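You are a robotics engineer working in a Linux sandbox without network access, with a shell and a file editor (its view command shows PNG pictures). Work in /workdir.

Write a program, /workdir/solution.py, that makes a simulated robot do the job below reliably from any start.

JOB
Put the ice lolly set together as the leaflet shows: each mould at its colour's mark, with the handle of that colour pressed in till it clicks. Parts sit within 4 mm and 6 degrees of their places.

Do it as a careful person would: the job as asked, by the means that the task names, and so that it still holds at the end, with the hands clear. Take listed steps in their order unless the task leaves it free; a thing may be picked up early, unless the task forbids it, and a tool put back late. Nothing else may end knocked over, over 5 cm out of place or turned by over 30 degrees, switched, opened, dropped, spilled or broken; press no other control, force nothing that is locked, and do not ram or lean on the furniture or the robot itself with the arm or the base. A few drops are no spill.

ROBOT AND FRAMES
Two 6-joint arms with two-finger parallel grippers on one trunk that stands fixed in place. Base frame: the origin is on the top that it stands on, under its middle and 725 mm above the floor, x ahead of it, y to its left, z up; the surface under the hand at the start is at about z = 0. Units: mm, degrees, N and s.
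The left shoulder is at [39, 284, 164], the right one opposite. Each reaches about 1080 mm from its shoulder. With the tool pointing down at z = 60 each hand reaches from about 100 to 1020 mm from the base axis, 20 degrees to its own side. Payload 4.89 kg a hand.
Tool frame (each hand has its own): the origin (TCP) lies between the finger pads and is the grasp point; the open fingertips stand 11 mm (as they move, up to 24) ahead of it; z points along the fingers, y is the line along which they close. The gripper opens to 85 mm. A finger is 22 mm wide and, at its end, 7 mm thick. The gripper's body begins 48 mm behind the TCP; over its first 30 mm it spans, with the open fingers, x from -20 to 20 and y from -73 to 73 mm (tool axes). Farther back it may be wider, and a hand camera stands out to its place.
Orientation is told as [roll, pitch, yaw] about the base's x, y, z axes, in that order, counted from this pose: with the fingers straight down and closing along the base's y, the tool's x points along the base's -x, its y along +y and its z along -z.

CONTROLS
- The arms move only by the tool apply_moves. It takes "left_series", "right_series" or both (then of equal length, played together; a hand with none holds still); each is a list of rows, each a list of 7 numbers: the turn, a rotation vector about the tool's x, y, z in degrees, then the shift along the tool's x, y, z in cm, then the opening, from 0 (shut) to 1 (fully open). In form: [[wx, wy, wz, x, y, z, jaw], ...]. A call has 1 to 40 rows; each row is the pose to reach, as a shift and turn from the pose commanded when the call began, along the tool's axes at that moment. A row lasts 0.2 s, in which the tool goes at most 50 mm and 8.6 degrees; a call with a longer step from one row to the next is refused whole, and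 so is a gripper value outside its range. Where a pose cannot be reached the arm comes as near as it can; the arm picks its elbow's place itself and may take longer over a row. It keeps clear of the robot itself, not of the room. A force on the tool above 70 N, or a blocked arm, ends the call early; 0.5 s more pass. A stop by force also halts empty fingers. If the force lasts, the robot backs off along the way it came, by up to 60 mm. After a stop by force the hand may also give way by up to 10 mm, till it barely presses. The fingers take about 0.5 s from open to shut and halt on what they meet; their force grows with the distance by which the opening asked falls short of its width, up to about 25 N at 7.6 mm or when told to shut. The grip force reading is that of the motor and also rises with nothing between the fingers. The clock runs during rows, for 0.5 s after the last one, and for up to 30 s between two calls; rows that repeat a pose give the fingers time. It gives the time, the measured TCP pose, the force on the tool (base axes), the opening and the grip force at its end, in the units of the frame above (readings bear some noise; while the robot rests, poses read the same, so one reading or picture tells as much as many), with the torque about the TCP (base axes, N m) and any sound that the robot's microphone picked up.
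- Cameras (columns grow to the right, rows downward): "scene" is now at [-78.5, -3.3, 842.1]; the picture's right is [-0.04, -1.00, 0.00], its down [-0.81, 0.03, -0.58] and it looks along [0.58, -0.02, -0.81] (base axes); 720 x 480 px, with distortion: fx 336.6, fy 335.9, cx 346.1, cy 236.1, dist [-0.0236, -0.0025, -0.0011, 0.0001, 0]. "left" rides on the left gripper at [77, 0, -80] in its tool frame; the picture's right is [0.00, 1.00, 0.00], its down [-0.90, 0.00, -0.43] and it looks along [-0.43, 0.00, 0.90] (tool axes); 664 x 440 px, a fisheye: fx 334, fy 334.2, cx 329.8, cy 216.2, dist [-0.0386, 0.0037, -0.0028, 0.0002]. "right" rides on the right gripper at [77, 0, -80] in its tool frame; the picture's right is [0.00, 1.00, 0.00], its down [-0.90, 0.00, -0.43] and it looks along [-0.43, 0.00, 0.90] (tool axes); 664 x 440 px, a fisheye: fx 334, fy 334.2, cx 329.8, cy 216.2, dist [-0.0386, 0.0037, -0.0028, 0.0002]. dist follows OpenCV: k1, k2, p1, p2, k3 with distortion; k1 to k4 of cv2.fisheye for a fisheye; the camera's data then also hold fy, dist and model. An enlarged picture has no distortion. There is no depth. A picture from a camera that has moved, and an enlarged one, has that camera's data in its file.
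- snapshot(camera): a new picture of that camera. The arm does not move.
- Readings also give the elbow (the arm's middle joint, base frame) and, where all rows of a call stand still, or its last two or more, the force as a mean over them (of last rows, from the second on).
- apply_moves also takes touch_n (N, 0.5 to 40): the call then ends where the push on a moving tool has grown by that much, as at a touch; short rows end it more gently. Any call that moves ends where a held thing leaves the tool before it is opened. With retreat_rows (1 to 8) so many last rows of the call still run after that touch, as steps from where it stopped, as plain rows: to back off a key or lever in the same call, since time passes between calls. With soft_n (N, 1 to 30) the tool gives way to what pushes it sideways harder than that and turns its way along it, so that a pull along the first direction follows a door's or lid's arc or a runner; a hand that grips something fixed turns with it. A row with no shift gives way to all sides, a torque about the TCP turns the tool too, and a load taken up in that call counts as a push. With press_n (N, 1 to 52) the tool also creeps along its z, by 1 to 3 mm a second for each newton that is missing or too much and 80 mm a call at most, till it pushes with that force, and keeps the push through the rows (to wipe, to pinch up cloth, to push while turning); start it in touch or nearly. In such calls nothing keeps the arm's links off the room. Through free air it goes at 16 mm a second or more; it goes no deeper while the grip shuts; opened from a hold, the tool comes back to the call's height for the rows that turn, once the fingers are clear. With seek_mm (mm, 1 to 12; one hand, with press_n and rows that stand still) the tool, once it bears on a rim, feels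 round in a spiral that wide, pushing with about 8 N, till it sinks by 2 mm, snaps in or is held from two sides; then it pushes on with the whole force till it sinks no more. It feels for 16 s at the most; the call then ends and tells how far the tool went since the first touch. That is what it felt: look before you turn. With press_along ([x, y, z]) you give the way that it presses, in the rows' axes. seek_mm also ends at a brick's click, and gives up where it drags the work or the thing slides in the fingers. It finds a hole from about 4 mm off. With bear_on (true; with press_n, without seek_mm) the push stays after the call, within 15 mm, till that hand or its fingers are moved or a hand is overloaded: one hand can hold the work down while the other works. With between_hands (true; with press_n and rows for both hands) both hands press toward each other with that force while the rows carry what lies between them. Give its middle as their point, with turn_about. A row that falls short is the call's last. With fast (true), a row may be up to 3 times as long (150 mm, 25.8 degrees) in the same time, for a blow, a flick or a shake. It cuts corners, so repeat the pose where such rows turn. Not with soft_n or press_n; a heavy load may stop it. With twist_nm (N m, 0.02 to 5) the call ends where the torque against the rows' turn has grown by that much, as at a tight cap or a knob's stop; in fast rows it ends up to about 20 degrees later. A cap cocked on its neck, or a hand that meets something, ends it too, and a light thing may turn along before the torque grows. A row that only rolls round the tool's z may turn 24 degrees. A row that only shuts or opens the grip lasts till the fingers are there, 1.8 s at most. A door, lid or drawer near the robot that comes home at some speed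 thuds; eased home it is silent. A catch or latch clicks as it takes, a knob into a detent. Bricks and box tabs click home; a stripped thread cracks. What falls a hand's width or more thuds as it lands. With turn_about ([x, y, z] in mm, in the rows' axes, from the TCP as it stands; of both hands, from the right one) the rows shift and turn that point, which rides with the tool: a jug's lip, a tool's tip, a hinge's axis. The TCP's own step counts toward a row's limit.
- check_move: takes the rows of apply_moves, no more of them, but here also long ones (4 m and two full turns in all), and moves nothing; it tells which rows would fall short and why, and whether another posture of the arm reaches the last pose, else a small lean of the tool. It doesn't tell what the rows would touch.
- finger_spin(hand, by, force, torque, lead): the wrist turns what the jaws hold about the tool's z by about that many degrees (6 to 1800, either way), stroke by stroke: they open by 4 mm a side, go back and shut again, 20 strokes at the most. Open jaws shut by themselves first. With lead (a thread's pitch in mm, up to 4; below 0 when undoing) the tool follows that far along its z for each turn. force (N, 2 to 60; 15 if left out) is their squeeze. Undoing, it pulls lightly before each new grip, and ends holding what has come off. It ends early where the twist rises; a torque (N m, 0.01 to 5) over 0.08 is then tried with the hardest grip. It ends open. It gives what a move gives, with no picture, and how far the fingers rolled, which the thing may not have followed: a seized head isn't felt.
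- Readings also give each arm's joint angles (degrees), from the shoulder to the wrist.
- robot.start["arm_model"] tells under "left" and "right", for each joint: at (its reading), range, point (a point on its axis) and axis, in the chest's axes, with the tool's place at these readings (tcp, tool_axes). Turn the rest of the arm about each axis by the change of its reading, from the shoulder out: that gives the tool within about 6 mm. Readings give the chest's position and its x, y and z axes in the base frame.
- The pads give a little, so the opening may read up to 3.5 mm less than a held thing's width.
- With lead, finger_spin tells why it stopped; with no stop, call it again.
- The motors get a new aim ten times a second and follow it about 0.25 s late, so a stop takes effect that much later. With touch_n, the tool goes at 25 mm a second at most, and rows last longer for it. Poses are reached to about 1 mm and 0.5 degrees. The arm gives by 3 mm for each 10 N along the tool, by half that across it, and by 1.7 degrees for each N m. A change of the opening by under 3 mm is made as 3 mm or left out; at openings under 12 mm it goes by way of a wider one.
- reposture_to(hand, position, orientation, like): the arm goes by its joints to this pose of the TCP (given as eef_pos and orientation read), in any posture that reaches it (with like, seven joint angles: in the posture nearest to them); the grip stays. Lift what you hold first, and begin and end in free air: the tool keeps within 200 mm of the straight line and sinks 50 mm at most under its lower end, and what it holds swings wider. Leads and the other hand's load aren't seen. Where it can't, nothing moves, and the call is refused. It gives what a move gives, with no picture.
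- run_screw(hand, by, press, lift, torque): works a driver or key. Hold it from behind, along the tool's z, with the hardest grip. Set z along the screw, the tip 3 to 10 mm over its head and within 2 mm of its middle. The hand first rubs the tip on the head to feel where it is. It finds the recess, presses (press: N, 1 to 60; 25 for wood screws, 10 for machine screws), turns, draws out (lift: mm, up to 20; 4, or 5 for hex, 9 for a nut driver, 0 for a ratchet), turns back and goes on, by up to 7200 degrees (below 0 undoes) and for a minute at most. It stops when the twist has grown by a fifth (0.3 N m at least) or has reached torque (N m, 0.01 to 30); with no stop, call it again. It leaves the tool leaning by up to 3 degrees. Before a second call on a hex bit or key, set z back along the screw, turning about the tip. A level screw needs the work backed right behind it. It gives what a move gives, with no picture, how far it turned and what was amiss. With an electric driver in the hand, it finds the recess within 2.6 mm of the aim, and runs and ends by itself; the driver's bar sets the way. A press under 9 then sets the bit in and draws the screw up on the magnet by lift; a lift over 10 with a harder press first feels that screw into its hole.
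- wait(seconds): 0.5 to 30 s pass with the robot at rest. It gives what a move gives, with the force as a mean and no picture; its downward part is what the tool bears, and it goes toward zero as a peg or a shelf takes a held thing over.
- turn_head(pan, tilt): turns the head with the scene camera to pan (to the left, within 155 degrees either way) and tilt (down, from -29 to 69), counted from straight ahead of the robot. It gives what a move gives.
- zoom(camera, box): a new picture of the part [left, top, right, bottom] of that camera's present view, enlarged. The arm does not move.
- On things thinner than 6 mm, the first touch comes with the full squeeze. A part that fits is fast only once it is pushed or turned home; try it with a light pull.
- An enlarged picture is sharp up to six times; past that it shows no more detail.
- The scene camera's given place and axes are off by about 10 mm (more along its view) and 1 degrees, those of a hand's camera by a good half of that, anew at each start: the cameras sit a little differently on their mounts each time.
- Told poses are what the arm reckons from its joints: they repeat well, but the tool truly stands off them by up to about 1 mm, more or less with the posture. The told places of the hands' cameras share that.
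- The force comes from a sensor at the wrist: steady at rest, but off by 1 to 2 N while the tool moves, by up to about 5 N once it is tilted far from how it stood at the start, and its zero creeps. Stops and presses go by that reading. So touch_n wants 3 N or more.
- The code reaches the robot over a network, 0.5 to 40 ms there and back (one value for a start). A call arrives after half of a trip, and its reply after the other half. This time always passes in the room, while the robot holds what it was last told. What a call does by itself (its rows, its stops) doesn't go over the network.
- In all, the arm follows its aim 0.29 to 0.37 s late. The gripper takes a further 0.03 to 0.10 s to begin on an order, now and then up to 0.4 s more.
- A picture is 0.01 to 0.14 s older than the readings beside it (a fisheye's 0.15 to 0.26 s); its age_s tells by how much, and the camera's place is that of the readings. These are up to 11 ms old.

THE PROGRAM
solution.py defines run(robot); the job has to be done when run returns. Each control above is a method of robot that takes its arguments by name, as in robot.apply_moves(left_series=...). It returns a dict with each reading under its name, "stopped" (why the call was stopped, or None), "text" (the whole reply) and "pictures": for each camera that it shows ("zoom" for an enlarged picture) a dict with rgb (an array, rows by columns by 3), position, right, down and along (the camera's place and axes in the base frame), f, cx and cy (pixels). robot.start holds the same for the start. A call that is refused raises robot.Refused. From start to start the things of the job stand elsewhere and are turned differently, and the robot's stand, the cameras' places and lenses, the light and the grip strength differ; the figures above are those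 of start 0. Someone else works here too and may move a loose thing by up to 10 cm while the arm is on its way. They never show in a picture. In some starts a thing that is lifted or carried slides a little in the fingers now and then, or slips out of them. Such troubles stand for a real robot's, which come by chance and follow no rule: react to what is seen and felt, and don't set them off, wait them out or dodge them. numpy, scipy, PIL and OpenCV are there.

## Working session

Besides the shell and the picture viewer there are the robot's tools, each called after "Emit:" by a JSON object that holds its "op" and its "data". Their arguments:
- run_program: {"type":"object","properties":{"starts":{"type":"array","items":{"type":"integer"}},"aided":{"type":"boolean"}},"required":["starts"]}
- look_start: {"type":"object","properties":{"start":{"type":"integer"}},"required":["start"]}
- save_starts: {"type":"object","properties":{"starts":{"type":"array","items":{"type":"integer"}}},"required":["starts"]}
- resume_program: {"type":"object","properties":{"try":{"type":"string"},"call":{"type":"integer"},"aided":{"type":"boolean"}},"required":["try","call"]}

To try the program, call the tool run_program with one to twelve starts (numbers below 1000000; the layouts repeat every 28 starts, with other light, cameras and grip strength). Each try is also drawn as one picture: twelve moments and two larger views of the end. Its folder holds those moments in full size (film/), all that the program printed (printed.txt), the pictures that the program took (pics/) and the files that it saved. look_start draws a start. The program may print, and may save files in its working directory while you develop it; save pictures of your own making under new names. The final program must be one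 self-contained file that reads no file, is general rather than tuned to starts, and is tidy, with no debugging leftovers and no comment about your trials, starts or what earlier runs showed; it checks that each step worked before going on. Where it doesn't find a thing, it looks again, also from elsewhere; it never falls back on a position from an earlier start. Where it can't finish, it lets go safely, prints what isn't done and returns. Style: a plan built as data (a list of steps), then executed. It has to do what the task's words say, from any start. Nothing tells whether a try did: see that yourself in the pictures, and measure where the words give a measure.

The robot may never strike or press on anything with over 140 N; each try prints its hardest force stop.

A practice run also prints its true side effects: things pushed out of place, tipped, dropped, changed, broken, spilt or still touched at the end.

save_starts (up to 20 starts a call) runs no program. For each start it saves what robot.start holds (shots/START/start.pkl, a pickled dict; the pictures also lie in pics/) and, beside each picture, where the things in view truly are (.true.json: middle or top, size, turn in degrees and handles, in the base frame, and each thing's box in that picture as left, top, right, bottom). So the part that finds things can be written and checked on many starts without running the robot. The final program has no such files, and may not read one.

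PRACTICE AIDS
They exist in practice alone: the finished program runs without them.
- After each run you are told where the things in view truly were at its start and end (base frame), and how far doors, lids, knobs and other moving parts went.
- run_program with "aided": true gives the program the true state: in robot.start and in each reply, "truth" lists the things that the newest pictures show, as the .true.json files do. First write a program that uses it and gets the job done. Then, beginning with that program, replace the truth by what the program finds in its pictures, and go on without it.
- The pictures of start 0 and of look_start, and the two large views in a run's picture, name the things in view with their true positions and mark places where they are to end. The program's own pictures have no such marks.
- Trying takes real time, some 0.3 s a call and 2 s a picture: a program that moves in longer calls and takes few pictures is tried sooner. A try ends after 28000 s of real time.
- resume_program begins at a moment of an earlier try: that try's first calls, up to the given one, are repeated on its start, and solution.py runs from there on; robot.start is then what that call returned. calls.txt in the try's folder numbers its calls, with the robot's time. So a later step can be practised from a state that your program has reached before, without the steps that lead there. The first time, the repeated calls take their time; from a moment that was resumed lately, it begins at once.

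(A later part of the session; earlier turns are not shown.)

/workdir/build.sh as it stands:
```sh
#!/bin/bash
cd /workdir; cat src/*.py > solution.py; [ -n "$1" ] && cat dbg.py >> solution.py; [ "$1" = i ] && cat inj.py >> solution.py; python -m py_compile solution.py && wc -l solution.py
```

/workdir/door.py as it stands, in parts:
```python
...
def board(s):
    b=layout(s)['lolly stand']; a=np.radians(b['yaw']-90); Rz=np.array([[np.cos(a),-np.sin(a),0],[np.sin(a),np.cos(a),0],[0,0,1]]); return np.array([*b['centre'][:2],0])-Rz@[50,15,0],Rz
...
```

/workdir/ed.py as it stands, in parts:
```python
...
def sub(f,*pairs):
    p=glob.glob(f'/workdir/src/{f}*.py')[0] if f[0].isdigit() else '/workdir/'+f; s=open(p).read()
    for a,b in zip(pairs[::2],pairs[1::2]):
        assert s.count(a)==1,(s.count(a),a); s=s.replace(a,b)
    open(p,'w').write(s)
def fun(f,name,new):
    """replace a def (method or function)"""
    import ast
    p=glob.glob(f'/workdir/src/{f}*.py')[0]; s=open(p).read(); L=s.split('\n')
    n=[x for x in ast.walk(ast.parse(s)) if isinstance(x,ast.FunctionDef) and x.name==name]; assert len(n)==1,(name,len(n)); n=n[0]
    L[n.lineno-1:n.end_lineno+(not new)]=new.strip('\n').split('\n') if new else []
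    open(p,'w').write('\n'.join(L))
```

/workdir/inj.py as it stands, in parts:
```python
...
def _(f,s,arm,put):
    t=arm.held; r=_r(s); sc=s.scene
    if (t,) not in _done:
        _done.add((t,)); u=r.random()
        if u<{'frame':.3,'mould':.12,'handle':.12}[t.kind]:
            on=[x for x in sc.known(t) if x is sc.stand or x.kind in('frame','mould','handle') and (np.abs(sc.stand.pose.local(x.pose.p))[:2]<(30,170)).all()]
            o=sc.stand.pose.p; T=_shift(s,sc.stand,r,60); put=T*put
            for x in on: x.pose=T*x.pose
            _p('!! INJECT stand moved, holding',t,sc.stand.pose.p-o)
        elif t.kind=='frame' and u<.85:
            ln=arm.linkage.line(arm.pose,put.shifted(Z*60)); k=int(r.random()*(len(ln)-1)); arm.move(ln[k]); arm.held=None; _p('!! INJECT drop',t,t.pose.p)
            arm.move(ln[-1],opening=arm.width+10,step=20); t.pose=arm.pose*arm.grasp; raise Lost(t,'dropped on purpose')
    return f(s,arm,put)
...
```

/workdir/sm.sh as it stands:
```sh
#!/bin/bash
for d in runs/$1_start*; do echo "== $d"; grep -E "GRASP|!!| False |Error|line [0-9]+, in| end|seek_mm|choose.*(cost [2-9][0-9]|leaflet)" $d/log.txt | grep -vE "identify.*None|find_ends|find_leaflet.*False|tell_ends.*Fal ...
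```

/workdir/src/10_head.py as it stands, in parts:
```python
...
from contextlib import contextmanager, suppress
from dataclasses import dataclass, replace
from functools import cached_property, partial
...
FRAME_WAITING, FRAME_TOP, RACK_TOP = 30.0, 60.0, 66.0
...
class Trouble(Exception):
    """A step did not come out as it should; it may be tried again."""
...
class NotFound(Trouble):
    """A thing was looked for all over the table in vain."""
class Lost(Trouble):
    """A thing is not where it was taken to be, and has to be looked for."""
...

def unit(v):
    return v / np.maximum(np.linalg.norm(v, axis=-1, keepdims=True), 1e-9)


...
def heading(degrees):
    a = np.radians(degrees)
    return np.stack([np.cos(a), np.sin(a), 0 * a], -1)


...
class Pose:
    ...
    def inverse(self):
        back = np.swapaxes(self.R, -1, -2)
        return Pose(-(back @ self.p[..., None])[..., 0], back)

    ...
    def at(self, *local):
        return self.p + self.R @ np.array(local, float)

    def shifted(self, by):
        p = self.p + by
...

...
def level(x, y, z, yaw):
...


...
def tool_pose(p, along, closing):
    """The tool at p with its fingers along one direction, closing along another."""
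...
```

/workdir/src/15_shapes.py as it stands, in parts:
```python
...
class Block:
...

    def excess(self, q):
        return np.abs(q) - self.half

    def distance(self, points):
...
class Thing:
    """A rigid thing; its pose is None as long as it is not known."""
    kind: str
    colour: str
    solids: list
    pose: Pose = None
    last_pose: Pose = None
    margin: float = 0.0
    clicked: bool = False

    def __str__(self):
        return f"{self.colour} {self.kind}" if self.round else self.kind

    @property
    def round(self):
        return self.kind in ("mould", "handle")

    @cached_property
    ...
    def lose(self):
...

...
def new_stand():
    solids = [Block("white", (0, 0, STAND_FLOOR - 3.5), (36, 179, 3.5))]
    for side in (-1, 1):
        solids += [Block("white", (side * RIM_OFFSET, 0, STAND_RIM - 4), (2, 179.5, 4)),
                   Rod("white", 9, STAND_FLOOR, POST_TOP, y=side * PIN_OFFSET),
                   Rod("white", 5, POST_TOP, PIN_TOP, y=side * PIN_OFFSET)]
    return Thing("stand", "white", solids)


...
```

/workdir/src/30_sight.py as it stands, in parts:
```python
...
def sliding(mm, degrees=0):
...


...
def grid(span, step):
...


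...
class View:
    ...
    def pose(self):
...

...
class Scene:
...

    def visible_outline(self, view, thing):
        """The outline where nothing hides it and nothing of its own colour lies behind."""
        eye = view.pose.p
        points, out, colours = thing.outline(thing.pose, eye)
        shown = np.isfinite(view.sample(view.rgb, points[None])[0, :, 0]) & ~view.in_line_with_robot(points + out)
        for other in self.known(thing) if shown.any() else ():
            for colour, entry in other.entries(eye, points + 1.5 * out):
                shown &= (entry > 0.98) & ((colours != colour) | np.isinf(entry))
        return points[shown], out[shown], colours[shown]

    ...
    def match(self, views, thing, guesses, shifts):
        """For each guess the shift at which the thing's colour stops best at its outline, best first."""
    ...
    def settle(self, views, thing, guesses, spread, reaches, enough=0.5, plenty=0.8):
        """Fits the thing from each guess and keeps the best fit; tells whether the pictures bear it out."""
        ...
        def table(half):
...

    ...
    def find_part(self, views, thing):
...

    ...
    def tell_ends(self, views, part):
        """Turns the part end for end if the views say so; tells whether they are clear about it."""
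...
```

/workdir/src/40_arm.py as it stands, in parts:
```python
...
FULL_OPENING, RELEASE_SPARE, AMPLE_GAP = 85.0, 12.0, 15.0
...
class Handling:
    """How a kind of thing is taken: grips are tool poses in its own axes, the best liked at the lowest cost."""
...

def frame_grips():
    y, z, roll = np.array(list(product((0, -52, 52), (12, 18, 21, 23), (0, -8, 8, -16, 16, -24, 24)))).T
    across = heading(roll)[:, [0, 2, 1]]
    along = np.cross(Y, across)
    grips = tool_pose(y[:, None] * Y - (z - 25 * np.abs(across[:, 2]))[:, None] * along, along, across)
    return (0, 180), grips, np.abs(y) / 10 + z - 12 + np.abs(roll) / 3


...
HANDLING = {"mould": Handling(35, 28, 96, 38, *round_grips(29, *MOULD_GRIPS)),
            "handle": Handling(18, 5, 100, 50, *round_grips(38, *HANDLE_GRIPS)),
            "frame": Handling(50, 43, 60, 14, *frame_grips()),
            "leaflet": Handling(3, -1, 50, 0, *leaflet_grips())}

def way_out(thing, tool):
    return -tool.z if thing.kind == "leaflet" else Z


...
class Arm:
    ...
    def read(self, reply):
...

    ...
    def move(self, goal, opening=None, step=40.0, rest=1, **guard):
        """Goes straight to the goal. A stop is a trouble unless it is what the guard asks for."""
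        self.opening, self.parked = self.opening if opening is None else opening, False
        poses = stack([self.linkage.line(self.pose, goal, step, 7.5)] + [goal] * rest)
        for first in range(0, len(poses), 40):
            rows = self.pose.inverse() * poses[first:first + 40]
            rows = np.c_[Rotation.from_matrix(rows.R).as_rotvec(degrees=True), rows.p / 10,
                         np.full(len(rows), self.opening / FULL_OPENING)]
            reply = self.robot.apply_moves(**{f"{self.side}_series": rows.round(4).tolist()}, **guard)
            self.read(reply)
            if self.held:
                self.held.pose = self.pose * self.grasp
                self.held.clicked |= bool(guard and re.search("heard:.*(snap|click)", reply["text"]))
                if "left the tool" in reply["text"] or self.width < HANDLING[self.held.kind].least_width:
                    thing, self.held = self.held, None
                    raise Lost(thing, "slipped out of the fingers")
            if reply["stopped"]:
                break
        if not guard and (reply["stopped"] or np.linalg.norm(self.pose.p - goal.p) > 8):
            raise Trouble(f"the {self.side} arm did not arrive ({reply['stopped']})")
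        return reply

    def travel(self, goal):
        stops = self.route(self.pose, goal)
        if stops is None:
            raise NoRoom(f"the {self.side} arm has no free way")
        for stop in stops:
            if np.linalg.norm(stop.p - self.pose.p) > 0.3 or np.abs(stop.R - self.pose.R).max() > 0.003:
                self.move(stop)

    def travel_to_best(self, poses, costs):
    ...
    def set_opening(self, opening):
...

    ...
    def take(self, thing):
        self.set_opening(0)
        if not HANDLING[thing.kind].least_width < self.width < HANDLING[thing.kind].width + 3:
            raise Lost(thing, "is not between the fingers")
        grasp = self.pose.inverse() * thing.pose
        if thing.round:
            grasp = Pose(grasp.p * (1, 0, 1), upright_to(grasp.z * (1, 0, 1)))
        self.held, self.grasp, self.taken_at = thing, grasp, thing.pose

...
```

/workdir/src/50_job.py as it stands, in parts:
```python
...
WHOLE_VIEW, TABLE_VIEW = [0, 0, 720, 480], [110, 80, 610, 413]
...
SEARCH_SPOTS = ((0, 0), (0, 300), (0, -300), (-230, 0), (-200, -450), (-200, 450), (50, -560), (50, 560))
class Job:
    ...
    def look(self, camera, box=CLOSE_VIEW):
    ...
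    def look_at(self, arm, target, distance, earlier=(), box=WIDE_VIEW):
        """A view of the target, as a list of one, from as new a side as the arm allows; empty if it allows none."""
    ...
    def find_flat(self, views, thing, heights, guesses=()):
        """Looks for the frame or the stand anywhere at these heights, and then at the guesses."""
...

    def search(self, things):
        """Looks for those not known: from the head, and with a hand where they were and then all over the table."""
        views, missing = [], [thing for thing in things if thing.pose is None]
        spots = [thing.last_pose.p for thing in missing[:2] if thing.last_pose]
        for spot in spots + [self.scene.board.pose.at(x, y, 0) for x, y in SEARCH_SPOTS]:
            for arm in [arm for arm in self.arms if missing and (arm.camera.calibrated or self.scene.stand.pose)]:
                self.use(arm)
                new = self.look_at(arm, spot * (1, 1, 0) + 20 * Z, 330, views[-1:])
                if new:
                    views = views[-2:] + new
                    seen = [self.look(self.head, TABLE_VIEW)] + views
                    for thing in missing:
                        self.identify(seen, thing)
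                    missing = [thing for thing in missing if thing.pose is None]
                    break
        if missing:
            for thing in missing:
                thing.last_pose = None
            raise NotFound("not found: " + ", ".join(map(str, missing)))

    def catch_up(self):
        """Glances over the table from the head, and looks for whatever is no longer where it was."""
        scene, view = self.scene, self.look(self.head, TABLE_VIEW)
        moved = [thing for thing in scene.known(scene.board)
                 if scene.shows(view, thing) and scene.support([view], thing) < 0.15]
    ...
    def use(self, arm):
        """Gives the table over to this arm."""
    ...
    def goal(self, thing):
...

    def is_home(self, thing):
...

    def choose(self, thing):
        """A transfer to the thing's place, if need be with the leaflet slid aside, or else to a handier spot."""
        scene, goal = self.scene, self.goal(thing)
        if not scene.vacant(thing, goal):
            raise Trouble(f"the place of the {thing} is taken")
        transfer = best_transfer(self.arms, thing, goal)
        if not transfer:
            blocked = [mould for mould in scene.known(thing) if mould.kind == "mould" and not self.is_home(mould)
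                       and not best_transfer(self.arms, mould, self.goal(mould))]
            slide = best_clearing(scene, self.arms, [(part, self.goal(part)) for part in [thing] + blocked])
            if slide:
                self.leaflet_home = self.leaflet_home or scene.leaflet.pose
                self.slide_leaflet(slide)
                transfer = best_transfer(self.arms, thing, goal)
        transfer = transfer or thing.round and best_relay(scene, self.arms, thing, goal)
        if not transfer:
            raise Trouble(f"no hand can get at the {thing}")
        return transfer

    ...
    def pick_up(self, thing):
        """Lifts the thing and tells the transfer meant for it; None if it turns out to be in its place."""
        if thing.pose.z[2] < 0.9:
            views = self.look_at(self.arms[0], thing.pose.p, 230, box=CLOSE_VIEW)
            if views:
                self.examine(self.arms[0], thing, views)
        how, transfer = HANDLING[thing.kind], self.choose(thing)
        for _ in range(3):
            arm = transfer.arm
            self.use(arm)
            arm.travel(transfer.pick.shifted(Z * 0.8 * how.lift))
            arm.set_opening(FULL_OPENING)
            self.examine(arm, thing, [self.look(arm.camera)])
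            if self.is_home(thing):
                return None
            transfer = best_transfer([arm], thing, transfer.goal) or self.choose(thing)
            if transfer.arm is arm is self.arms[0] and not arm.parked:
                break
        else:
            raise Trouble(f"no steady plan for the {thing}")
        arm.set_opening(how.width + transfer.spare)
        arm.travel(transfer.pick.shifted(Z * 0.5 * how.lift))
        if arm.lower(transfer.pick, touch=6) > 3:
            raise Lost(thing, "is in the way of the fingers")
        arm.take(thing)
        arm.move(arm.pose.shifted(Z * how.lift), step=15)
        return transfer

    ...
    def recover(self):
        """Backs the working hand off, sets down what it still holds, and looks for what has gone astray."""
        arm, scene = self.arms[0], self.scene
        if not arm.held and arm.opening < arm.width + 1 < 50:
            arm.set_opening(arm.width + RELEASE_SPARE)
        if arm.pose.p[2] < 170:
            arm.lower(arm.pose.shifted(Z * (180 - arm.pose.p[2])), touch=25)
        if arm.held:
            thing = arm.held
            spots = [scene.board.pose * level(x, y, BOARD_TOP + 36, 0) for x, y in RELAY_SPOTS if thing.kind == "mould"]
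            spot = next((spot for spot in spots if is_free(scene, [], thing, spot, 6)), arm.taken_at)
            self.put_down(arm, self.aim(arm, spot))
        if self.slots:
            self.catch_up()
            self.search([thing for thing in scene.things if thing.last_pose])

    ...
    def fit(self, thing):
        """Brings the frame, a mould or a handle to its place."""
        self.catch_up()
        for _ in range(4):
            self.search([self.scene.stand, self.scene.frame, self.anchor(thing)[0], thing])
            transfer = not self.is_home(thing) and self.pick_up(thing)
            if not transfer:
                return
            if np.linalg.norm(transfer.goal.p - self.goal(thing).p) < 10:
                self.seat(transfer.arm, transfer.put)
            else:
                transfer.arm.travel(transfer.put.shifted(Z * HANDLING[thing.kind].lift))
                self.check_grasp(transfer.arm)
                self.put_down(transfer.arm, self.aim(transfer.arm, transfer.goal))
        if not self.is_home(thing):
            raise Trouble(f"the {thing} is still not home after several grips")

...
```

Emit:
{"op": "run_program", "data": {"starts": [0,2,5,13,16,4], "aided": true}}

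```text
start 0: the program ran to its end; ended at 947 s after 508 calls; force stops 1, the hardest at 103 N; side effects: none; picture: runs/025_start0/film.png
truly, at the start (base frame, mm): lolly frame middle [390.0, 10.0, 30.0], turned 90.0 degrees; red lolly mould middle [514.0, -368.0, 48.0], turned -30.0 degrees; orange lolly mould middle [367.0, -383.0, 48.0], turned 2.0 degrees; yellow lolly mould middle [465.0, -210.0, 48.0], turned 90.0 degrees; green lolly mould middle [390.0, -210.0, 48.0], turned 90.0 degrees; blue lolly mould middle [390.0, -280.0, 48.0], turned 90.0 degrees; purple lolly mould middle [514.0, -302.0, 48.0], turned 13.0 degrees; red lolly handle middle [450.0, 185.0, 64.0], turned 90.0 degrees; orange lolly handle middle [610.0, 250.0, 64.0], turned 90.0 degrees; yellow lolly handle middle [530.0, 250.0, 64.0], turned 90.0 degrees; green lolly handle middle [610.0, 185.0, 64.0], turned 90.0 degrees; blue lolly handle middle [450.0, 250.0, 64.0], turned 90.0 degrees; purple lolly handle middle [530.0, 185.0, 64.0], turned 90.0 degrees; lolly board middle [500.0, -50.0, 33.0], turned 90.0 degrees; lolly stand middle [550.0, -35.0, 39.0], turned 90.0 degrees; lolly leaflet middle [183.0, -34.0, 133.0], turned 93.0 degrees
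truly, at the end (base frame, mm): lolly frame middle [551.0, -35.0, 56.0], turned 90.0 degrees; red lolly mould middle [551.0, -164.0, 58.0], turned -15.0 degrees; orange lolly mould middle [550.0, -115.0, 58.0], turned 16.0 degrees; yellow lolly mould middle [551.0, -62.0, 58.0], turned 75.0 degrees; green lolly mould middle [550.0, -10.0, 58.0], turned 103.0 degrees; blue lolly mould middle [550.0, 42.0, 58.0], turned 130.0 degrees; purple lolly mould middle [550.0, 94.0, 58.0], turned 15.0 degrees; red lolly handle middle [551.0, -164.0, 86.0], turned 40.0 degrees; orange lolly handle middle [550.0, -115.0, 86.0], turned 58.0 degrees; yellow lolly handle middle [551.0, -62.0, 86.0], turned 22.0 degrees; green lolly handle middle [550.0, -10.0, 86.0], turned 71.0 degrees; blue lolly handle middle [550.0, 42.0, 86.0], turned 85.0 degrees; purple lolly handle middle [550.0, 94.0, 86.0], turned 78.0 degrees
Not done: look the set over

start 2: the program ran to its end; ended at 1015 s after 517 calls; force stops 0; side effects: none; picture: runs/025_start2/film.png
truly, at the start (base frame, mm): lolly frame middle [390.0, 10.0, 30.0], turned 90.0 degrees; red lolly mould middle [486.0, -440.0, 36.0], turned -80.0 degrees; orange lolly mould middle [399.0, -421.0, 36.0], turned 65.0 degrees; yellow lolly mould middle [465.0, -210.0, 48.0], turned 90.0 degrees; green lolly mould middle [390.0, -210.0, 48.0], turned 90.0 degrees; blue lolly mould middle [390.0, -280.0, 48.0], turned 90.0 degrees; purple lolly mould middle [465.0, -280.0, 48.0], turned 90.0 degrees; red lolly handle middle [450.0, 185.0, 64.0], turned 90.0 degrees; orange lolly handle middle [610.0, 250.0, 64.0], turned 90.0 degrees; yellow lolly handle middle [530.0, 250.0, 64.0], turned 90.0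 degrees; green lolly handle middle [610.0, 185.0, 64.0], turned 90.0 degrees; blue lolly handle middle [450.0, 250.0, 64.0], turned 90.0 degrees; purple lolly handle middle [530.0, 185.0, 64.0], turned 90.0 degrees; lolly board middle [500.0, -50.0, 33.0], turned 90.0 degrees; lolly stand middle [550.0, -35.0, 39.0], turned 90.0 degrees
truly, at the end (base frame, mm): lolly frame middle [550.0, -35.0, 56.0], turned 90.0 degrees; red lolly mould middle [549.0, -165.0, 58.0], turned -64.0 degrees; orange lolly mould middle [551.0, -113.0, 58.0], turned 80.0 degrees; yellow lolly mould middle [550.0, -61.0, 58.0], turned 90.0 degrees; green lolly mould middle [548.0, -10.0, 58.0], turned 105.0 degrees; blue lolly mould middle [549.0, 43.0, 58.0], turned 120.0 degrees; purple lolly mould middle [548.0, 95.0, 58.0], turned 133.0 degrees; red lolly handle middle [549.0, -165.0, 86.0], turned 30.0 degrees; orange lolly handle middle [551.0, -113.0, 86.0], turned 29.0 degrees; yellow lolly handle middle [550.0, -61.0, 86.0], turned 30.0 degrees; green lolly handle middle [548.0, -10.0, 86.0], turned 75.0 degrees; blue lolly handle middle [549.0, 43.0, 86.0], turned 75.0 degrees; purple lolly handle middle [548.0, 95.0, 86.0], turned 75.0 degrees
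Not done: look the set over

start 5: the program ran to its end; ended at 1097 s after 434 calls; force stops 0; side effects: none; picture: runs/025_start5/film.png
truly, at the start (base frame, mm): lolly frame middle [269.0, -71.0, 30.0], turned 135.0 degrees; red lolly mould middle [651.0, -286.0, 36.0], turned 85.0 degrees; orange lolly mould middle [575.0, -401.0, 36.0], turned -85.0 degrees; yellow lolly mould middle [477.0, -173.0, 48.0], turned 135.0 degrees; green lolly mould middle [424.0, -226.0, 48.0], turned 135.0 degrees; blue lolly mould middle [474.0, -276.0, 48.0], turned 135.0 degrees; purple lolly mould middle [569.0, -206.0, 48.0], turned 178.0 degrees; red lolly handle middle [187.0, 95.0, 64.0], turned 135.0 degrees; orange lolly handle middle [255.0, 255.0, 64.0], turned 135.0 degrees; yellow lolly handle middle [198.0, 198.0, 64.0], turned 135.0 degrees; green lolly handle middle [301.0, 209.0, 64.0], turned 135.0 degrees; blue lolly handle middle [141.0, 141.0, 64.0], turned 135.0 degrees; purple lolly handle middle [244.0, 152.0, 64.0], turned 135.0 degrees; lolly leaflet middle [230.0, -296.0, 133.0], turned 128.0 degrees; lolly board middle [389.0, -35.0, 33.0], turned 135.0 degrees; lolly stand middle [414.0, 11.0, 39.0], turned 135.0 degrees
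truly, at the end (base frame, mm): lolly frame middle [416.0, 12.0, 56.0], turned 134.0 degrees; red lolly mould middle [507.0, -81.0, 58.0], turned 100.0 degrees; orange lolly mould middle [469.0, -45.0, 58.0], turned -72.0 degrees; yellow lolly mould middle [434.0, -8.0, 58.0], turned 150.0 degrees; green lolly mould middle [399.0, 30.0, 58.0], turned 149.0 degrees; blue lolly mould middle [361.0, 68.0, 58.0], turned 150.0 degrees; purple lolly mould middle [325.0, 106.0, 58.0], turned -167.0 degrees; red lolly handle middle [507.0, -81.0, 86.0], turned 150.0 degrees; orange lolly handle middle [469.0, -45.0, 86.0], turned 105.0 degrees; yellow lolly handle middle [434.0, -8.0, 86.0], turned 121.0 degrees; green lolly handle middle [399.0, 30.0, 86.0], turned 120.0 degrees; blue lolly handle middle [361.0, 68.0, 86.0], turned 166.0 degrees; purple lolly handle middle [325.0, 106.0, 86.0], turned 135.0 degrees
Not done: look the set over

start 13: the program ran to its end; ended at 150 s after 69 calls; force stops 0; side effects: none; picture: runs/025_start13/film.png
truly, at the start (base frame, mm): lolly frame middle [339.0, -141.0, 30.0], turned 135.0 degrees; red lolly mould middle [709.0, -370.0, 36.0], turned 69.0 degrees; orange lolly mould middle [631.0, -467.0, 36.0], turned -97.0 degrees; yellow lolly mould middle [548.0, -244.0, 48.0], turned 135.0 degrees; green lolly mould middle [495.0, -297.0, 48.0], turned 135.0 degrees; blue lolly mould middle [544.0, -346.0, 48.0], turned 135.0 degrees; purple lolly mould middle [598.0, -293.0, 48.0], turned 135.0 degrees; red lolly handle middle [258.0, 25.0, 64.0], turned 135.0 degrees; orange lolly handle middle [325.0, 184.0, 64.0], turned 135.0 degrees; yellow lolly handle middle [269.0, 127.0, 64.0],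 turned 135.0 degrees; green lolly handle middle [371.0, 138.0, 64.0], turned 135.0 degrees; blue lolly handle middle [212.0, 71.0, 64.0], turned 135.0 degrees; purple lolly handle middle [315.0, 81.0, 64.0], turned 135.0 degrees; lolly leaflet middle [335.0, -396.0, 133.0], turned 137.0 degrees; lolly stand middle [484.0, -60.0, 39.0], turned 135.0 degrees; lolly board middle [460.0, -106.0, 33.0], turned 135.0 degrees
truly, at the end (base frame, mm): lolly frame middle [414.0, -94.0, 21.0], turned 137.0 degrees; red lolly mould middle [709.0, -370.0, 36.0], turned 69.0 degrees; orange lolly mould middle [631.0, -467.0, 36.0], turned -97.0 degrees; yellow lolly mould middle [548.0, -244.0, 48.0], turned 135.0 degrees; green lolly mould middle [495.0, -297.0, 48.0], turned 135.0 degrees; blue lolly mould middle [544.0, -346.0, 48.0], turned 135.0 degrees; purple lolly mould middle [598.0, -293.0, 48.0], turned 135.0 degrees; red lolly handle middle [257.0, 27.0, 64.0], turned 121.0 degrees; orange lolly handle middle [325.0, 184.0, 64.0], turned 135.0 degrees; yellow lolly handle middle [269.0, 127.0, 64.0], turned 135.0 degrees; green lolly handle middle [371.0, 138.0, 64.0], turned 135.0 degrees; blue lolly handle middle [212.0, 71.0, 64.0], turned 135.0 degrees; purple lolly handle middle [315.0, 81.0, 64.0], turned 135.0 degrees
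Not done: frame onto the stand's pins; red mould to its mark; orange mould to its mark; yellow mould to its mark; green mould to its mark; blue mould to its mark; purple mould to its mark; leaflet back from where the moulds needed it; red handle clicked in; orange handle clicked in; yellow handle clicked in; green handle clicked in; blue handle clicked in; purple handle clicked in; look the set over

start 16: the program ran to its end; ended at 195 s after 101 calls; force stops 1, the hardest at 70 N; side effects: lolly frame is still touched; picture: runs/025_start16/film.png
truly, at the start (base frame, mm): lolly frame middle [390.0, -40.0, 30.0], turned 90.0 degrees; red lolly mould middle [427.0, -462.0, 36.0], turned -2.0 degrees; orange lolly mould middle [390.0, -400.0, 48.0], turned 90.0 degrees; yellow lolly mould middle [465.0, -260.0, 48.0], turned 90.0 degrees; green lolly mould middle [390.0, -260.0, 48.0], turned 90.0 degrees; blue lolly mould middle [390.0, -330.0, 48.0], turned 90.0 degrees; purple lolly mould middle [465.0, -330.0, 48.0], turned 90.0 degrees; red lolly handle middle [450.0, 135.0, 64.0], turned 90.0 degrees; orange lolly handle middle [610.0, 200.0, 64.0], turned 90.0 degrees; yellow lolly handle middle [530.0, 200.0, 64.0], turned 90.0 degrees; green lolly handle middle [610.0, 135.0, 64.0], turned 90.0 degrees; blue lolly handle middle [450.0, 200.0, 64.0], turned 90.0 degrees; purple lolly handle middle [530.0, 135.0, 64.0], turned 90.0 degrees; lolly stand middle [550.0, -85.0, 39.0], turned 90.0 degrees; lolly board middle [500.0, -100.0, 33.0], turned 90.0 degrees
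truly, at the end (base frame, mm): lolly frame middle [443.0, 351.0, 623.0], turned 137.0 degrees; red lolly mould middle [427.0, -462.0, 36.0], turned -2.0 degrees; orange lolly mould middle [390.0, -400.0, 48.0], turned 90.0 degrees; yellow lolly mould middle [465.0, -260.0, 48.0], turned 90.0 degrees; green lolly mould middle [390.0, -260.0, 48.0], turned 90.0 degrees; blue lolly mould middle [390.0, -330.0, 48.0], turned 90.0 degrees; purple lolly mould middle [465.0, -330.0, 48.0], turned 90.0 degrees; red lolly handle middle [451.0, 136.0, 64.0], turned 85.0 degrees; orange lolly handle middle [610.0, 200.0, 64.0], turned 90.0 degrees; yellow lolly handle middle [530.0, 200.0, 64.0], turned 90.0 degrees; green lolly handle middle [610.0, 135.0, 64.0], turned 90.0 degrees; blue lolly handle middle [450.0, 200.0, 64.0], turned 90.0 degrees; purple lolly handle middle [530.0, 135.0, 64.0], turned 90.0 degrees
Not done: frame onto the stand's pins; red mould to its mark; orange mould to its mark; yellow mould to its mark; green mould to its mark; blue mould to its mark; purple mould to its mark; leaflet back from where the moulds needed it; red handle clicked in; orange handle clicked in; yellow handle clicked in; green handle clicked in; blue handle clicked in; purple handle clicked in; look the set over

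start 4: the program ran to its end; ended at 1348 s after 558 calls; force stops 0; side effects: none; picture: runs/025_start4/film.png
truly, at the start (base frame, mm): lolly frame middle [390.0, 10.0, 30.0], turned 90.0 degrees; red lolly mould middle [465.0, -350.0, 48.0], turned 90.0 degrees; orange lolly mould middle [422.0, -414.0, 36.0], turned -36.0 degrees; yellow lolly mould middle [465.0, -210.0, 48.0], turned 90.0 degrees; green lolly mould middle [390.0, -210.0, 48.0], turned 90.0 degrees; blue lolly mould middle [390.0, -280.0, 48.0], turned 90.0 degrees; purple lolly mould middle [504.0, -283.0, 48.0], turned 37.0 degrees; red lolly handle middle [450.0, 185.0, 64.0], turned 90.0 degrees; orange lolly handle middle [610.0, 250.0, 64.0], turned 90.0 degrees; yellow lolly handle middle [530.0, 250.0, 64.0], turned 90.0 degrees; green lolly handle middle [610.0, 185.0, 64.0], turned 90.0 degrees; blue lolly handle middle [450.0, 250.0, 64.0], turned 90.0 degrees; purple lolly handle middle [530.0, 185.0, 64.0], turned 90.0 degrees; lolly board middle [500.0, -50.0, 33.0], turned 90.0 degrees; lolly stand middle [550.0, -35.0, 39.0], turned 90.0 degrees; lolly leaflet middle [201.0, -48.0, 133.0], turned 100.0 degrees
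truly, at the end (base frame, mm): lolly frame middle [550.0, -36.0, 56.0], turned 90.0 degrees; red lolly mould middle [549.0, -165.0, 58.0], turned 105.0 degrees; orange lolly mould middle [549.0, -115.0, 58.0], turned -37.0 degrees; yellow lolly mould middle [551.0, -60.0, 58.0], turned 105.0 degrees; green lolly mould middle [549.0, -9.0, 58.0], turned 105.0 degrees; blue lolly mould middle [549.0, 42.0, 58.0], turned 120.0 degrees; purple lolly mould middle [550.0, 95.0, 58.0], turned 65.0 degrees; red lolly handle middle [549.0, -165.0, 86.0], turned 60.0 degrees; orange lolly handle middle [549.0, -115.0, 86.0], turned 50.0 degrees; yellow lolly handle middle [551.0, -60.0, 86.0], turned 28.0 degrees; green lolly handle middle [549.0, -9.0, 86.0], turned 47.0 degrees; blue lolly handle middle [549.0, 42.0, 86.0], turned 75.0 degrees; purple lolly handle middle [550.0, 95.0, 86.0], turned 75.0 degrees
ABORT
```

```bash
cd /workdir && for s in 0 16 13; do echo "== $s"; grep -E "INJECT|TROUBLE|in recover|choose frame" runs/025_start$s/log.txt | grep -v "^ *[0-9]*   [lr] " | sed -e 's/  */ /g; s/!! //' | uniq -f1 | cut -c1-130 | head -22; done; grep -h -B3 "TROUBLE.*did not arrive" runs/025_start0/log.txt | sed -e 's/q \[[^]]*\]//; s/  */ /g' | cut -c1-200 | head -8
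```

```text
== 0
 89 == choose frame left 0>0 cost 0 [551.2 -34.7 56. ]
 111 INJECT drop frame [466.1 -10.3 101.2]
 114 TROUBLE the frame dropped on purpose
 123 == choose frame left 2>0 cost 12 [551.2 -34.7 56. ]
 138 TROUBLE the frame is not between the fingers
 159 == choose frame left 3>0 cost 6 [551.2 -34.7 56. ]
 252 INJECT moved orange mould [-12.5 -37.1 0. ]
 258 TROUBLE the orange mould is not where it was
 371 INJECT stand moved, holding green mould [-14.6 18.2 0. ]
 376 TROUBLE the stand is not where it was
 465 INJECT moved blue mould [-89.3 19.6 0. ]
 471 TROUBLE the blue mould is not where it was
 524 INJECT moved purple mould [35.6 34.6 0. ]
 532 TROUBLE the purple mould is not where it was
 707 INJECT stand moved, holding yellow handle [-11.5 46.3 0. ]
 712 TROUBLE the yellow mould is not where it was
1144 TROUBLE the left arm did not arrive (stopped in row 6 (left hand): the force on the tool passed its limit at 103 N (the readi
1193 TROUBLE the place of the red mould is taken
== 16
 97 INJECT moved frame [-0.7 31.2 0. ]
 97 == choose frame left 0>0 cost 0 [550.4 -85.4 56. ]
 102 TROUBLE the frame is not where it was
 114 == choose frame left 4>0 cost 0 [550.4 -85.4 56. ]
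 131 INJECT drop frame [518.5 -76. 110. ]
 133 TROUBLE the frame dropped on purpose
 146 == choose frame left 13>24 cost 29 [550.4 -85.4 56. ]
 159 TROUBLE the left arm did not arrive (None)
 175 == choose frame left 26>8 cost 20 [550.4 -85.4 56. ]
 189 TROUBLE the left arm did not arrive (None)
 206 == choose frame left 14>24 cost 29 [550.4 -85.4 56. ]
 218 TROUBLE the frame is not between the fingers
 241 == choose frame left 20>16 cost 24 [550.4 -85.4 56. ]
 251 TROUBLE the left arm did not arrive (stopped in row 1 (left hand): the force on the tool passed its limit at 70 N (the readin
== 13
 96 INJECT moved frame [-12.2 -18.7 0. ]
 97 == choose frame left 0>0 cost 0 [484.7 -59.9 56. ]
 103 TROUBLE the frame is not where it was
 115 == choose frame left 5>0 cost 1 [484.7 -59.9 56. ]
 133 INJECT drop frame [ 412.6 -100. 102.2]
 136 TROUBLE the frame dropped on purpose
 147 == choose frame left 3>0 cost 17 [484.7 -59.9 56. ]
 160 TROUBLE the left arm did not arrive (None)
 179 == choose frame left 8>8 cost 19 [484.7 -59.9 56. ]
 187 TROUBLE no hand can get at the frame
1136 l travel [ 529.6 -184.3 245.9] d [-0.1 0. -0.8] tilt 20 F [ 0.2 0. -0.9] w 30.0 
1137 pic 124 left look_at
1140 l travel [ 533.4 -202.3 245.1] d [-0.3 0.3 0.6] tilt 40 F [ 0.4 -0.4 -1.1] w 30.0 
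1144 l travel [ 533.4 -202.3 50.2] d [-5.4 -1.8 25.5] tilt 41 F [3. 0.3 2.8] w 33.1 ['TROUBLE the left arm did not arrive (stopped in row 6 (left hand): the force on the tool passed its limit at 1']
1144 !! TROUBLE the left arm did not arrive (stopped in row 6 (left hand): the force on the tool passed its limit at 103 N (the readings are from after the stop); the commanded pose is now the measure
```

```bash
cd /workdir && awk '$1>=712 && $1<=1140' runs/025_start0/log.txt | grep -E "!!|# (identify|find_part|find_flat|inspect|follow_part)|choose|# mouth" | sed -e 's/  */ /g; s/\[ /[/g; s/ mould/M/; s/ handle/H/; s/ \[[0-9, ]*\] / /' | cut -c1-90 | head -64
```

```text
 712 !! lose __init__ yellowM: err [-8.4 46.6 -0. ] tilt 0.0/0
 712 !! TROUBLE the yellowM is not where it was
 734 !! lose catch_up redM: err [1.9 47.4 -0.9] tilt 0.9/0
 734 !! lose catch_up orangeM: err [-3.5 46.3 -1. ] tilt 1.1/0
 734 !! lose catch_up greenM: err [-13.8 47.2 -0. ] tilt 0.0/0
 734 !! lose catch_up blueM: err [-18.7 45.9 -0. ] tilt 0.0/0
 734 !! lose catch_up purpleM: err [-23.2 45.7 -0. ] tilt 0.0/0
 739 # identify False redM: None true ([548.0, -164.0, 58.0], 0)
 743 # find_part True 0.59 redM: err [9.7 -4.5 6. ] tilt 22.1/0
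 743 # mouth -0.11 redM: err [9.7 -4.5 6. ] tilt 22.1/0
 744 # identify False orangeM: None true ([549.0, -112.0, 58.0], 0)
 747 # find_part False orangeM: None true ([549.0, -112.0, 58.0], 0)
 747 # identify False greenM: None true ([550.0, -8.0, 58.0], 0)
 747 # find_part True 0.91 greenM: err [-1.4 1.1 1.4] tilt 1.7/0
 747 # mouth 0.35 greenM: err [-0.2 0.9 0. ] tilt 0.0/0
 747 # identify False blueM: None true ([549.0, 44.0, 58.0], 0)
 747 # find_part True 0.85 blueM: err [-0.8 -0.2 1. ] tilt 0.8/0
 748 # mouth 0.33 blueM: err [-0.3 -0. 0. ] tilt 0.0/0
 748 # identify False purpleM: None true ([550.0, 96.0, 58.0], 0)
 748 # find_part True 0.84 purpleM: err [-0.6 0.1 0.4] tilt 0.5/0
 748 # mouth 0.31 purpleM: err [-0.3 0.1 0. ] tilt 0.0/0
 761 # identify False orangeM: None true ([549.0, -112.0, 58.0], 0)
 767 # find_part False orangeM: None true ([549.0, -112.0, 58.0], 0)
 778 # identify False orangeM: None true ([549.0, -112.0, 58.0], 0)
 785 # find_part False orangeM: None true ([549.0, -112.0, 58.0], 0)
 795 # identify False orangeM: None true ([549.0, -112.0, 58.0], 0)
 804 # find_part False orangeM: None true ([549.0, -112.0, 58.0], 0)
 818 # identify False orangeM: None true ([549.0, -112.0, 58.0], 0)
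 827 # find_part False orangeM: None true ([549.0, -112.0, 58.0], 0)
 838 # identify False orangeM: None true ([549.0, -112.0, 58.0], 0)
 845 # find_part False orangeM: None true ([549.0, -112.0, 58.0], 0)
 856 # identify False orangeM: None true ([549.0, -112.0, 58.0], 0)
 864 # find_part False orangeM: None true ([549.0, -112.0, 58.0], 0)
 876 # identify False orangeM: None true ([549.0, -112.0, 58.0], 0)
 887 # find_part True 0.72 orangeM: err [31.3 -4.6 -14.8] tilt 59.5/0
 887 # mouth 0.00 orangeM: err [31.3 -4.6 -14.8] tilt 59.5/0
 897 # identify False yellowM: None true ([550.0, -61.0, 58.0], 0)
 897 # find_part True 0.78 yellowM: err [1.8 -0. -2.3] tilt 1.5/0
 897 # mouth 0.00 yellowM: err [1.4 0.1 0. ] tilt 0.0/0
 899 !! lose catch_up redH: err [0.9 46.9 -0.9] tilt 0.9/0
 899 !! lose catch_up orangeH: err [-3.9 45.7 -1.1] tilt 1.1/0
 903 # identify False redH: None true ([548.0, -164.0, 86.0], 0)
 904 # find_part True 1.00 redH: err [1.3 0.9 -2. ] tilt 3.8/0
 904 # identify False orangeH: None true ([549.0, -112.0, 86.0], 0)
 904 # find_part True 0.84 orangeH: err [0.8 -0.4 -0.3] tilt 0.3/0
 904 == choose yellowH left 0>0 cost 5 [551.4 -60.9 86. ]
 910 # follow_part True 1.00 yellowH: err [0.8 -0.2 -0.1] tilt 0.4/0
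 953 == choose greenH left 0>0 cost 6 [549.8 -7.1 86. ]
 957 # follow_part True 1.00 greenH: err [1. -0.1 -0.2] tilt 0.5/0
1012 == choose blueH left 0>0 cost 6 [548.7 44. 86. ]
1016 # follow_part True 1.00 blueH: err [0.5 0.7 -1.2] tilt 0.4/0
1070 == choose purpleH left 0>0 cost 5 [549.7 96.1 86. ]
1074 # follow_part True 1.00 purpleH: err [0.8 0.3 -0.5] tilt 0.3/0
1117 # inspect True 0.89 redH: err [1.8 0.9 -2. ] tilt 3.8/0
1117 # inspect True 0.89 orangeH: err [0.7 -0.7 -0.3] tilt 0.3/0
1117 # inspect True 0.98 yellowH: err [0.1 -0.6 0. ] tilt 0.0/0
1117 # inspect True 0.92 greenH: err [0.1 -0.2 0. ] tilt 0.0/0
1117 # inspect True 0.99 blueH: err [0.3 -0.3 0. ] tilt 0.0/0
1117 # inspect True 0.98 purpleH: err [0.8 0.2 0. ] tilt 0.0/0
1123 # follow_part True 0.68 redM: err [8.6 0.3 15.2] tilt 161.3/0
1132 # mouth 0.00 redM: err [9.1 0.6 10.6] tilt 159.5/0
```

```bash
cd /workdir && for a in "0 114 139" "13 136 190" "16 133 160"; do set -- $a; echo "== $1"; awk -v a=$2 -v b=$3 '$1>=a && $1<=b' runs/025_start$1/log.txt | grep -E "# (find_flat|examine|find_ends.*True)|lower|pick_up|set_opening|choose" | sed -e 's/q \[[^]]*\]//; s/  */ /g; s/\[ /[/g' | cut -c1-150 | tail -11; done
```

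```text
== 0
 116 l lower [550.3 -34.8 180. ] d [0.3 0.1 0.1] tilt 0 F [-0.2 0.8 -0.7] w 60.5 {'touch_n': 25} 
 121 # find_flat [11, 10] True 0.93 frame: err [-0.4 -0.2 0.6] tilt 1.8/2 yaw -0.53
 121 # find_ends [11, 10] True 0.97 frame: err [-0.3 -0.2 0.9] tilt 1.8/2 yaw -0.53
 123 == choose frame left 2>0 cost 12 [551.2 -34.7 56. ]
 127 l set_opening [466.1 -8.1 90.5] d [0.1 0. 0. ] tilt 2 F [0. 0. 0.2] w 85.2 
 128 pic 13 left pick_up
 128 # examine [13] True 0.94 frame: err [0.5 -0.3 0.5] tilt 1.7/2 yaw -0.49
 129 l set_opening [466.2 -8.1 90.5] d [0. 0. 0.] tilt 2 F [-0.1 -0.2 0.4] w 70.5 
 132 l lower [467.3 -7.6 44.4] d [0.3 0.4 -0.2] tilt 2 F [0.2 0.7 0.3] w 70.5 {'touch_n': 6} 
 138 l set_opening [467.6 -7.2 44.2] d [0.2 -0.4 5.4] tilt 2 F [-1.9 2.1 12.5] w 0.0 
== 13
 152 pic 19 left pick_up
 152 # examine [19] True 0.99 frame: err [1. 0.2 0. ] tilt 1.6/2 yaw 0.50
 153 l set_opening [410.3 -98.8 92.6] d [0. 0. -0.1] tilt 3 F [-0.1 0.2 0.3] w 70.3 
 155 l lower [409.6 -100.5 40.4] d [1.2 -0. -0.4] tilt 9 F [0.3 -0.1 0.1] w 70.3 {'touch_n': 6} 
 160 l set_opening [410.8 -100.5 40. ] d [-0.7 -1.1 8.6] tilt 9 F [-3.7 -0.1 18. ] w 28.5 ['TROUBLE the left arm did not arrive (None)']
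 168 l set_opening [410.1 -101.6 48.6] d [1. 0.5 5. ] tilt 10 F [-0.4 -0.1 0.2] w 40.7 
 176 l lower [411.1 -101.1 180. ] d [2.7 2.9 -13.4] tilt 9 F [-0.2 -0.1 -0.5] w 40.3 {'touch_n': 25} 
 179 == choose frame left 8>8 cost 19 [484.7 -59.9 56. ]
 182 l set_opening [408.9 -100.7 87.9] d [0.1 0.1 0.1] tilt 8 F [0. 0.2 0.1] w 85.1 
 183 pic 22 left pick_up
 183 # examine [22] True 0.99 frame: err [0.6 0.6 -0.1] tilt 1.6/2 yaw -0.06
== 16
 136 l lower [549.7 -85.2 180. ] d [0.5 -0.5 -0.1] tilt 0 F [-0.1 0.1 -0.4] w 60.3 {'touch_n': 25} 
 142 # find_flat [17, 16] True 0.99 frame: err [-0.3 -0.6 0.3] tilt 36.8/37 yaw 0.71
 146 # examine [19] True 1.00 frame: err [-0.2 -0.2 0.5] tilt 37.2/37 yaw 0.58
 146 == choose frame left 13>24 cost 29 [550.4 -85.4 56. ]
 149 l set_opening [504.3 -74.4 91.3] d [0. 0. -0.4] tilt 13 F [0.2 -0.3 0.8] w 85.3 
 151 pic 20 left pick_up
 151 # examine [20] True 0.99 frame: err [0. -0.2 0.7] tilt 36.5/37 yaw 0.55
 152 l set_opening [504.3 -74.4 90.9] d [0. 0. 0.] tilt 13 F [0. 0. 0.8] w 70.4 
 155 l lower [501.4 -75.2 45.8] d [0.1 0.2 1. ] tilt 21 F [0.4 0.1 1. ] w 70.4 {'touch_n': 6} 
 159 l set_opening [501.5 -75. 46.8] d [1.2 -0.4 9.1] tilt 21 F [2.3 3.8 19.2] w 34.0 ['TROUBLE the left arm did not arrive (None)']
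```

```bash
cd /workdir && rm -rf src_025 && cp -r src src_025 && python - <<'E'
from ed import *
import re,glob
sub('10','from dataclasses','from copy import copy\nfrom dataclasses')
sub('15','''    def excess(self, q):
        return np.abs(q) - self.half
''','''    def placed(self, pose):
        solid = copy(self)
        solid.pose = pose * self.pose
        return solid

    def excess(self, q):
        inside = [radius - np.hypot(q[:, 0], q[:, 1] - y) for y, radius in self.holes]
        return np.column_stack([np.abs(q) - self.half, *inside])
''','''    clicked: bool = False
''','''    assembled: bool = False
    clicked: bool = False
    fumbles: int = 0
''','return Thing("stand", "white", solids)','return Thing("stand", "white", solids, assembled=True)')
sub('30','''    def visible_outline(self, view, thing):''','''    def assembly(self):
        """The stand with all that is assembled on it as one thing, and each member's place in that."""
        origin = self.stand.pose or self.stand.last_pose
        places = {thing: origin.inverse() * (thing.pose or thing.last_pose) for thing in self.things if thing.assembled}
        solids = [solid.placed(place) for thing, place in places.items() for solid in thing.solids]
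        return Thing("set", "white", solids, last_pose=origin), places

    def visible_outline(self, view, thing):''')
fun('40','frame_grips','''
def side_grips():
    """The frame by its two long sides."""
    y, z = np.array(list(product((0, -52, 52), (12, 15, 18)))).T
    return (0, 180), tool_pose(np.c_[0 * y, y, z], -Z, X), np.abs(y) / 10 + z - 12


def web_grips():
    """The frame by the web between two holes, with a finger in each."""
    y, z, lean = np.array(list(product((0, -52, 52), (14, 18, 20.5, 22), (0, -10, 10, -20, 20)))).T
    along = heading(lean)[:, [1, 2, 0]] * (1, 1, -1)
    grips = tool_pose(y[:, None] * Y - (z - 11 * np.abs(along[:, 0]))[:, None] * along, along, Y)
    return (0, 180), grips, np.abs(y) / 5 + 1.5 * (z - 14) + np.abs(lean) / 2
''')
sub('40','''"frame": Handling(50, 43, 60, 14, *frame_grips()),''','''"frame": Handling(50, 43, 60, 14, *side_grips()),
            "web": Handling(22, 11, 60, 14, *web_grips()),''')
for f in glob.glob('src/[45]*.py'):
    s=open(f).read(); open(f,'w').write(re.sub(r'HANDLING\[([\w.]+)\.kind\]',r'handling(\1)',s))
sub('40','''def way_out(''','''def handling(thing):
    """A frame that got away from one grip is taken by the other."""
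    return HANDLING["web" if thing.kind == "frame" and thing.fumbles % 2 else thing.kind]


def way_out(''','''                    raise Lost(thing, "slipped out of the fingers")''','''                    raise Fumbled(thing, "slipped out of the fingers")''',
'''raise Lost(thing, "is not between the fingers")''','''raise Fumbled(thing, "is not between the fingers")''',
'''                self.move(stop)
''','''                self.move(stop, step=40 if min(stop.p[2], self.pose.p[2]) > 200 else 20)
''')
sub('10','''def unit(v):''','''class Fumbled(Lost):
    """A grip on a thing has failed."""

    def __init__(self, thing, how):
        super().__init__(thing, how)
        thing.fumbles += 1


def unit(v):''')
fun('50','identify','''
    def find_set(self, views):
        """Finds the stand again with what is assembled on it; a missed member that is not there counts as loose."""
        scene, (whole, places) = self.scene, self.scene.assembly()
        missed = [thing for thing in places if thing.pose is None and thing is not scene.stand]
        for thing in places:
            thing.lose()
        if not scene.settle(views, whole, [whole.last_pose], sliding(3, 0.5), (5, 3, 2), 0.75):
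            turned = [whole.last_pose * level(0, 0, 0, yaw) for yaw in range(-40, 41, 4)]
            near = [whole.last_pose] + scene.match(views[-1:], whole, turned, grid(120, 6))[:3]
            if not self.find_flat(views, whole, (0,), near):
                return
        for thing, place in places.items():
            thing.pose = whole.pose * place
        for thing in missed:
            if not scene.settle(views, thing, [thing.pose], sliding(1), (3, 1.5), 0.3):
                thing.assembled = False
                thing.lose()

    def find_loose(self, views, thing):
        scene, before = self.scene, [thing.last_pose] if thing.last_pose else []
        if thing.round:
            if not scene.settle(views, thing, before, sliding(3), (4, 2), 0.65):
                scene.find_part(views, thing)
            if thing.pose:
                scene.tell_ends(views, thing)
        elif thing is scene.frame:
            on_stand = [self.goal(thing).shifted(rise * Z) for rise in (0, 14) if scene.stand.pose]
            self.find_flat(views, thing, (25, FRAME_TOP - 4), before + on_stand)
''')
fun('50','search','''
    def search(self, things):
        """Looks for those not known: from the head, and with a hand where they were and then all over the table."""
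        scene, views = self.scene, []

        def missing():
            return [thing for thing in scene.things if thing.pose is None and (thing in things or thing.assembled)]

        spots = [thing.last_pose.p for thing in missing()[:2] if thing.last_pose]
        for spot in spots + [scene.board.pose.at(x, y, 0) for x, y in SEARCH_SPOTS]:
            for arm in [arm for arm in self.arms if missing() and (arm.camera.calibrated or scene.stand.pose)]:
                self.use(arm)
                new = self.look_at(arm, spot * (1, 1, 0) + 20 * Z, 330, views[-1:])
                if new:
                    views = views[-2:] + new
                    seen = [self.look(self.head, TABLE_VIEW)] + views
                    if any(thing.assembled for thing in missing()):
                        self.find_set(seen)
                    for thing in missing() if scene.stand.pose else ():
                        self.find_loose(seen, thing)
                    break
        if missing():
            raise NotFound("not found: " + ", ".join(map(str, missing())))
''')
sub('50','''            raise Lost(thing, "is in the way of the fingers")''','''            raise Fumbled(thing, "is in the way of the fingers")''',
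'''        if not arm.held and arm.opening < arm.width + 1 < 50:
            arm.set_opening(arm.width + RELEASE_SPARE)''','''        if not arm.held and arm.opening == 0:
            arm.set_opening(min(arm.width + RELEASE_SPARE, FULL_OPENING))''',
'''            self.catch_up()
            self.search([thing for thing in scene.things if thing.last_pose])''','''            scene.stand.lose()
            self.search([thing for thing in scene.things if thing.last_pose and thing is not scene.leaflet])''',
'''            if not transfer:
                return
            if np''','''            if not transfer:
                thing.assembled = True
                return
            if np''',
'''        for _ in range(4):
            self.search([self.scene.stand, self.scene.frame,''','''        for _ in range(5):
            self.search([self.scene.frame,''',
'''        if not self.is_home(thing):
            raise Trouble(f"the {thing} is still not home after several grips")''','''        raise Trouble(f"the {thing} is still not home after several grips")''',
'''        if not transfer:
            raise Trouble(f"no hand can get at the {thing}")''','''        if not transfer:
            raise Fumbled(thing, "cannot be reached by either hand")''')
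sub('40','''        self.held, self.grasp, self.taken_at = thing, grasp, thing.pose''','''        self.held, self.grasp, self.taken_at, thing.assembled = thing, grasp, thing.pose, False''')
sub('inj.py',"raise Lost(t,'dropped on purpose')","raise Fumbled(t,'dropped on purpose')")
sub('sm.sh','identify.*None','find_loose.*None')
E
python lint.py; grep -n "def excess" -A2 src/15_shapes.py | tail -3; ./build.sh i
```

```text
unused def run
69:    def excess(self, q):
70-        return np.stack([np.hypot(q[..., 0], q[..., 1]), np.abs(q[..., 2])], -1) - self.half[1:]
71-
1834 solution.py
```

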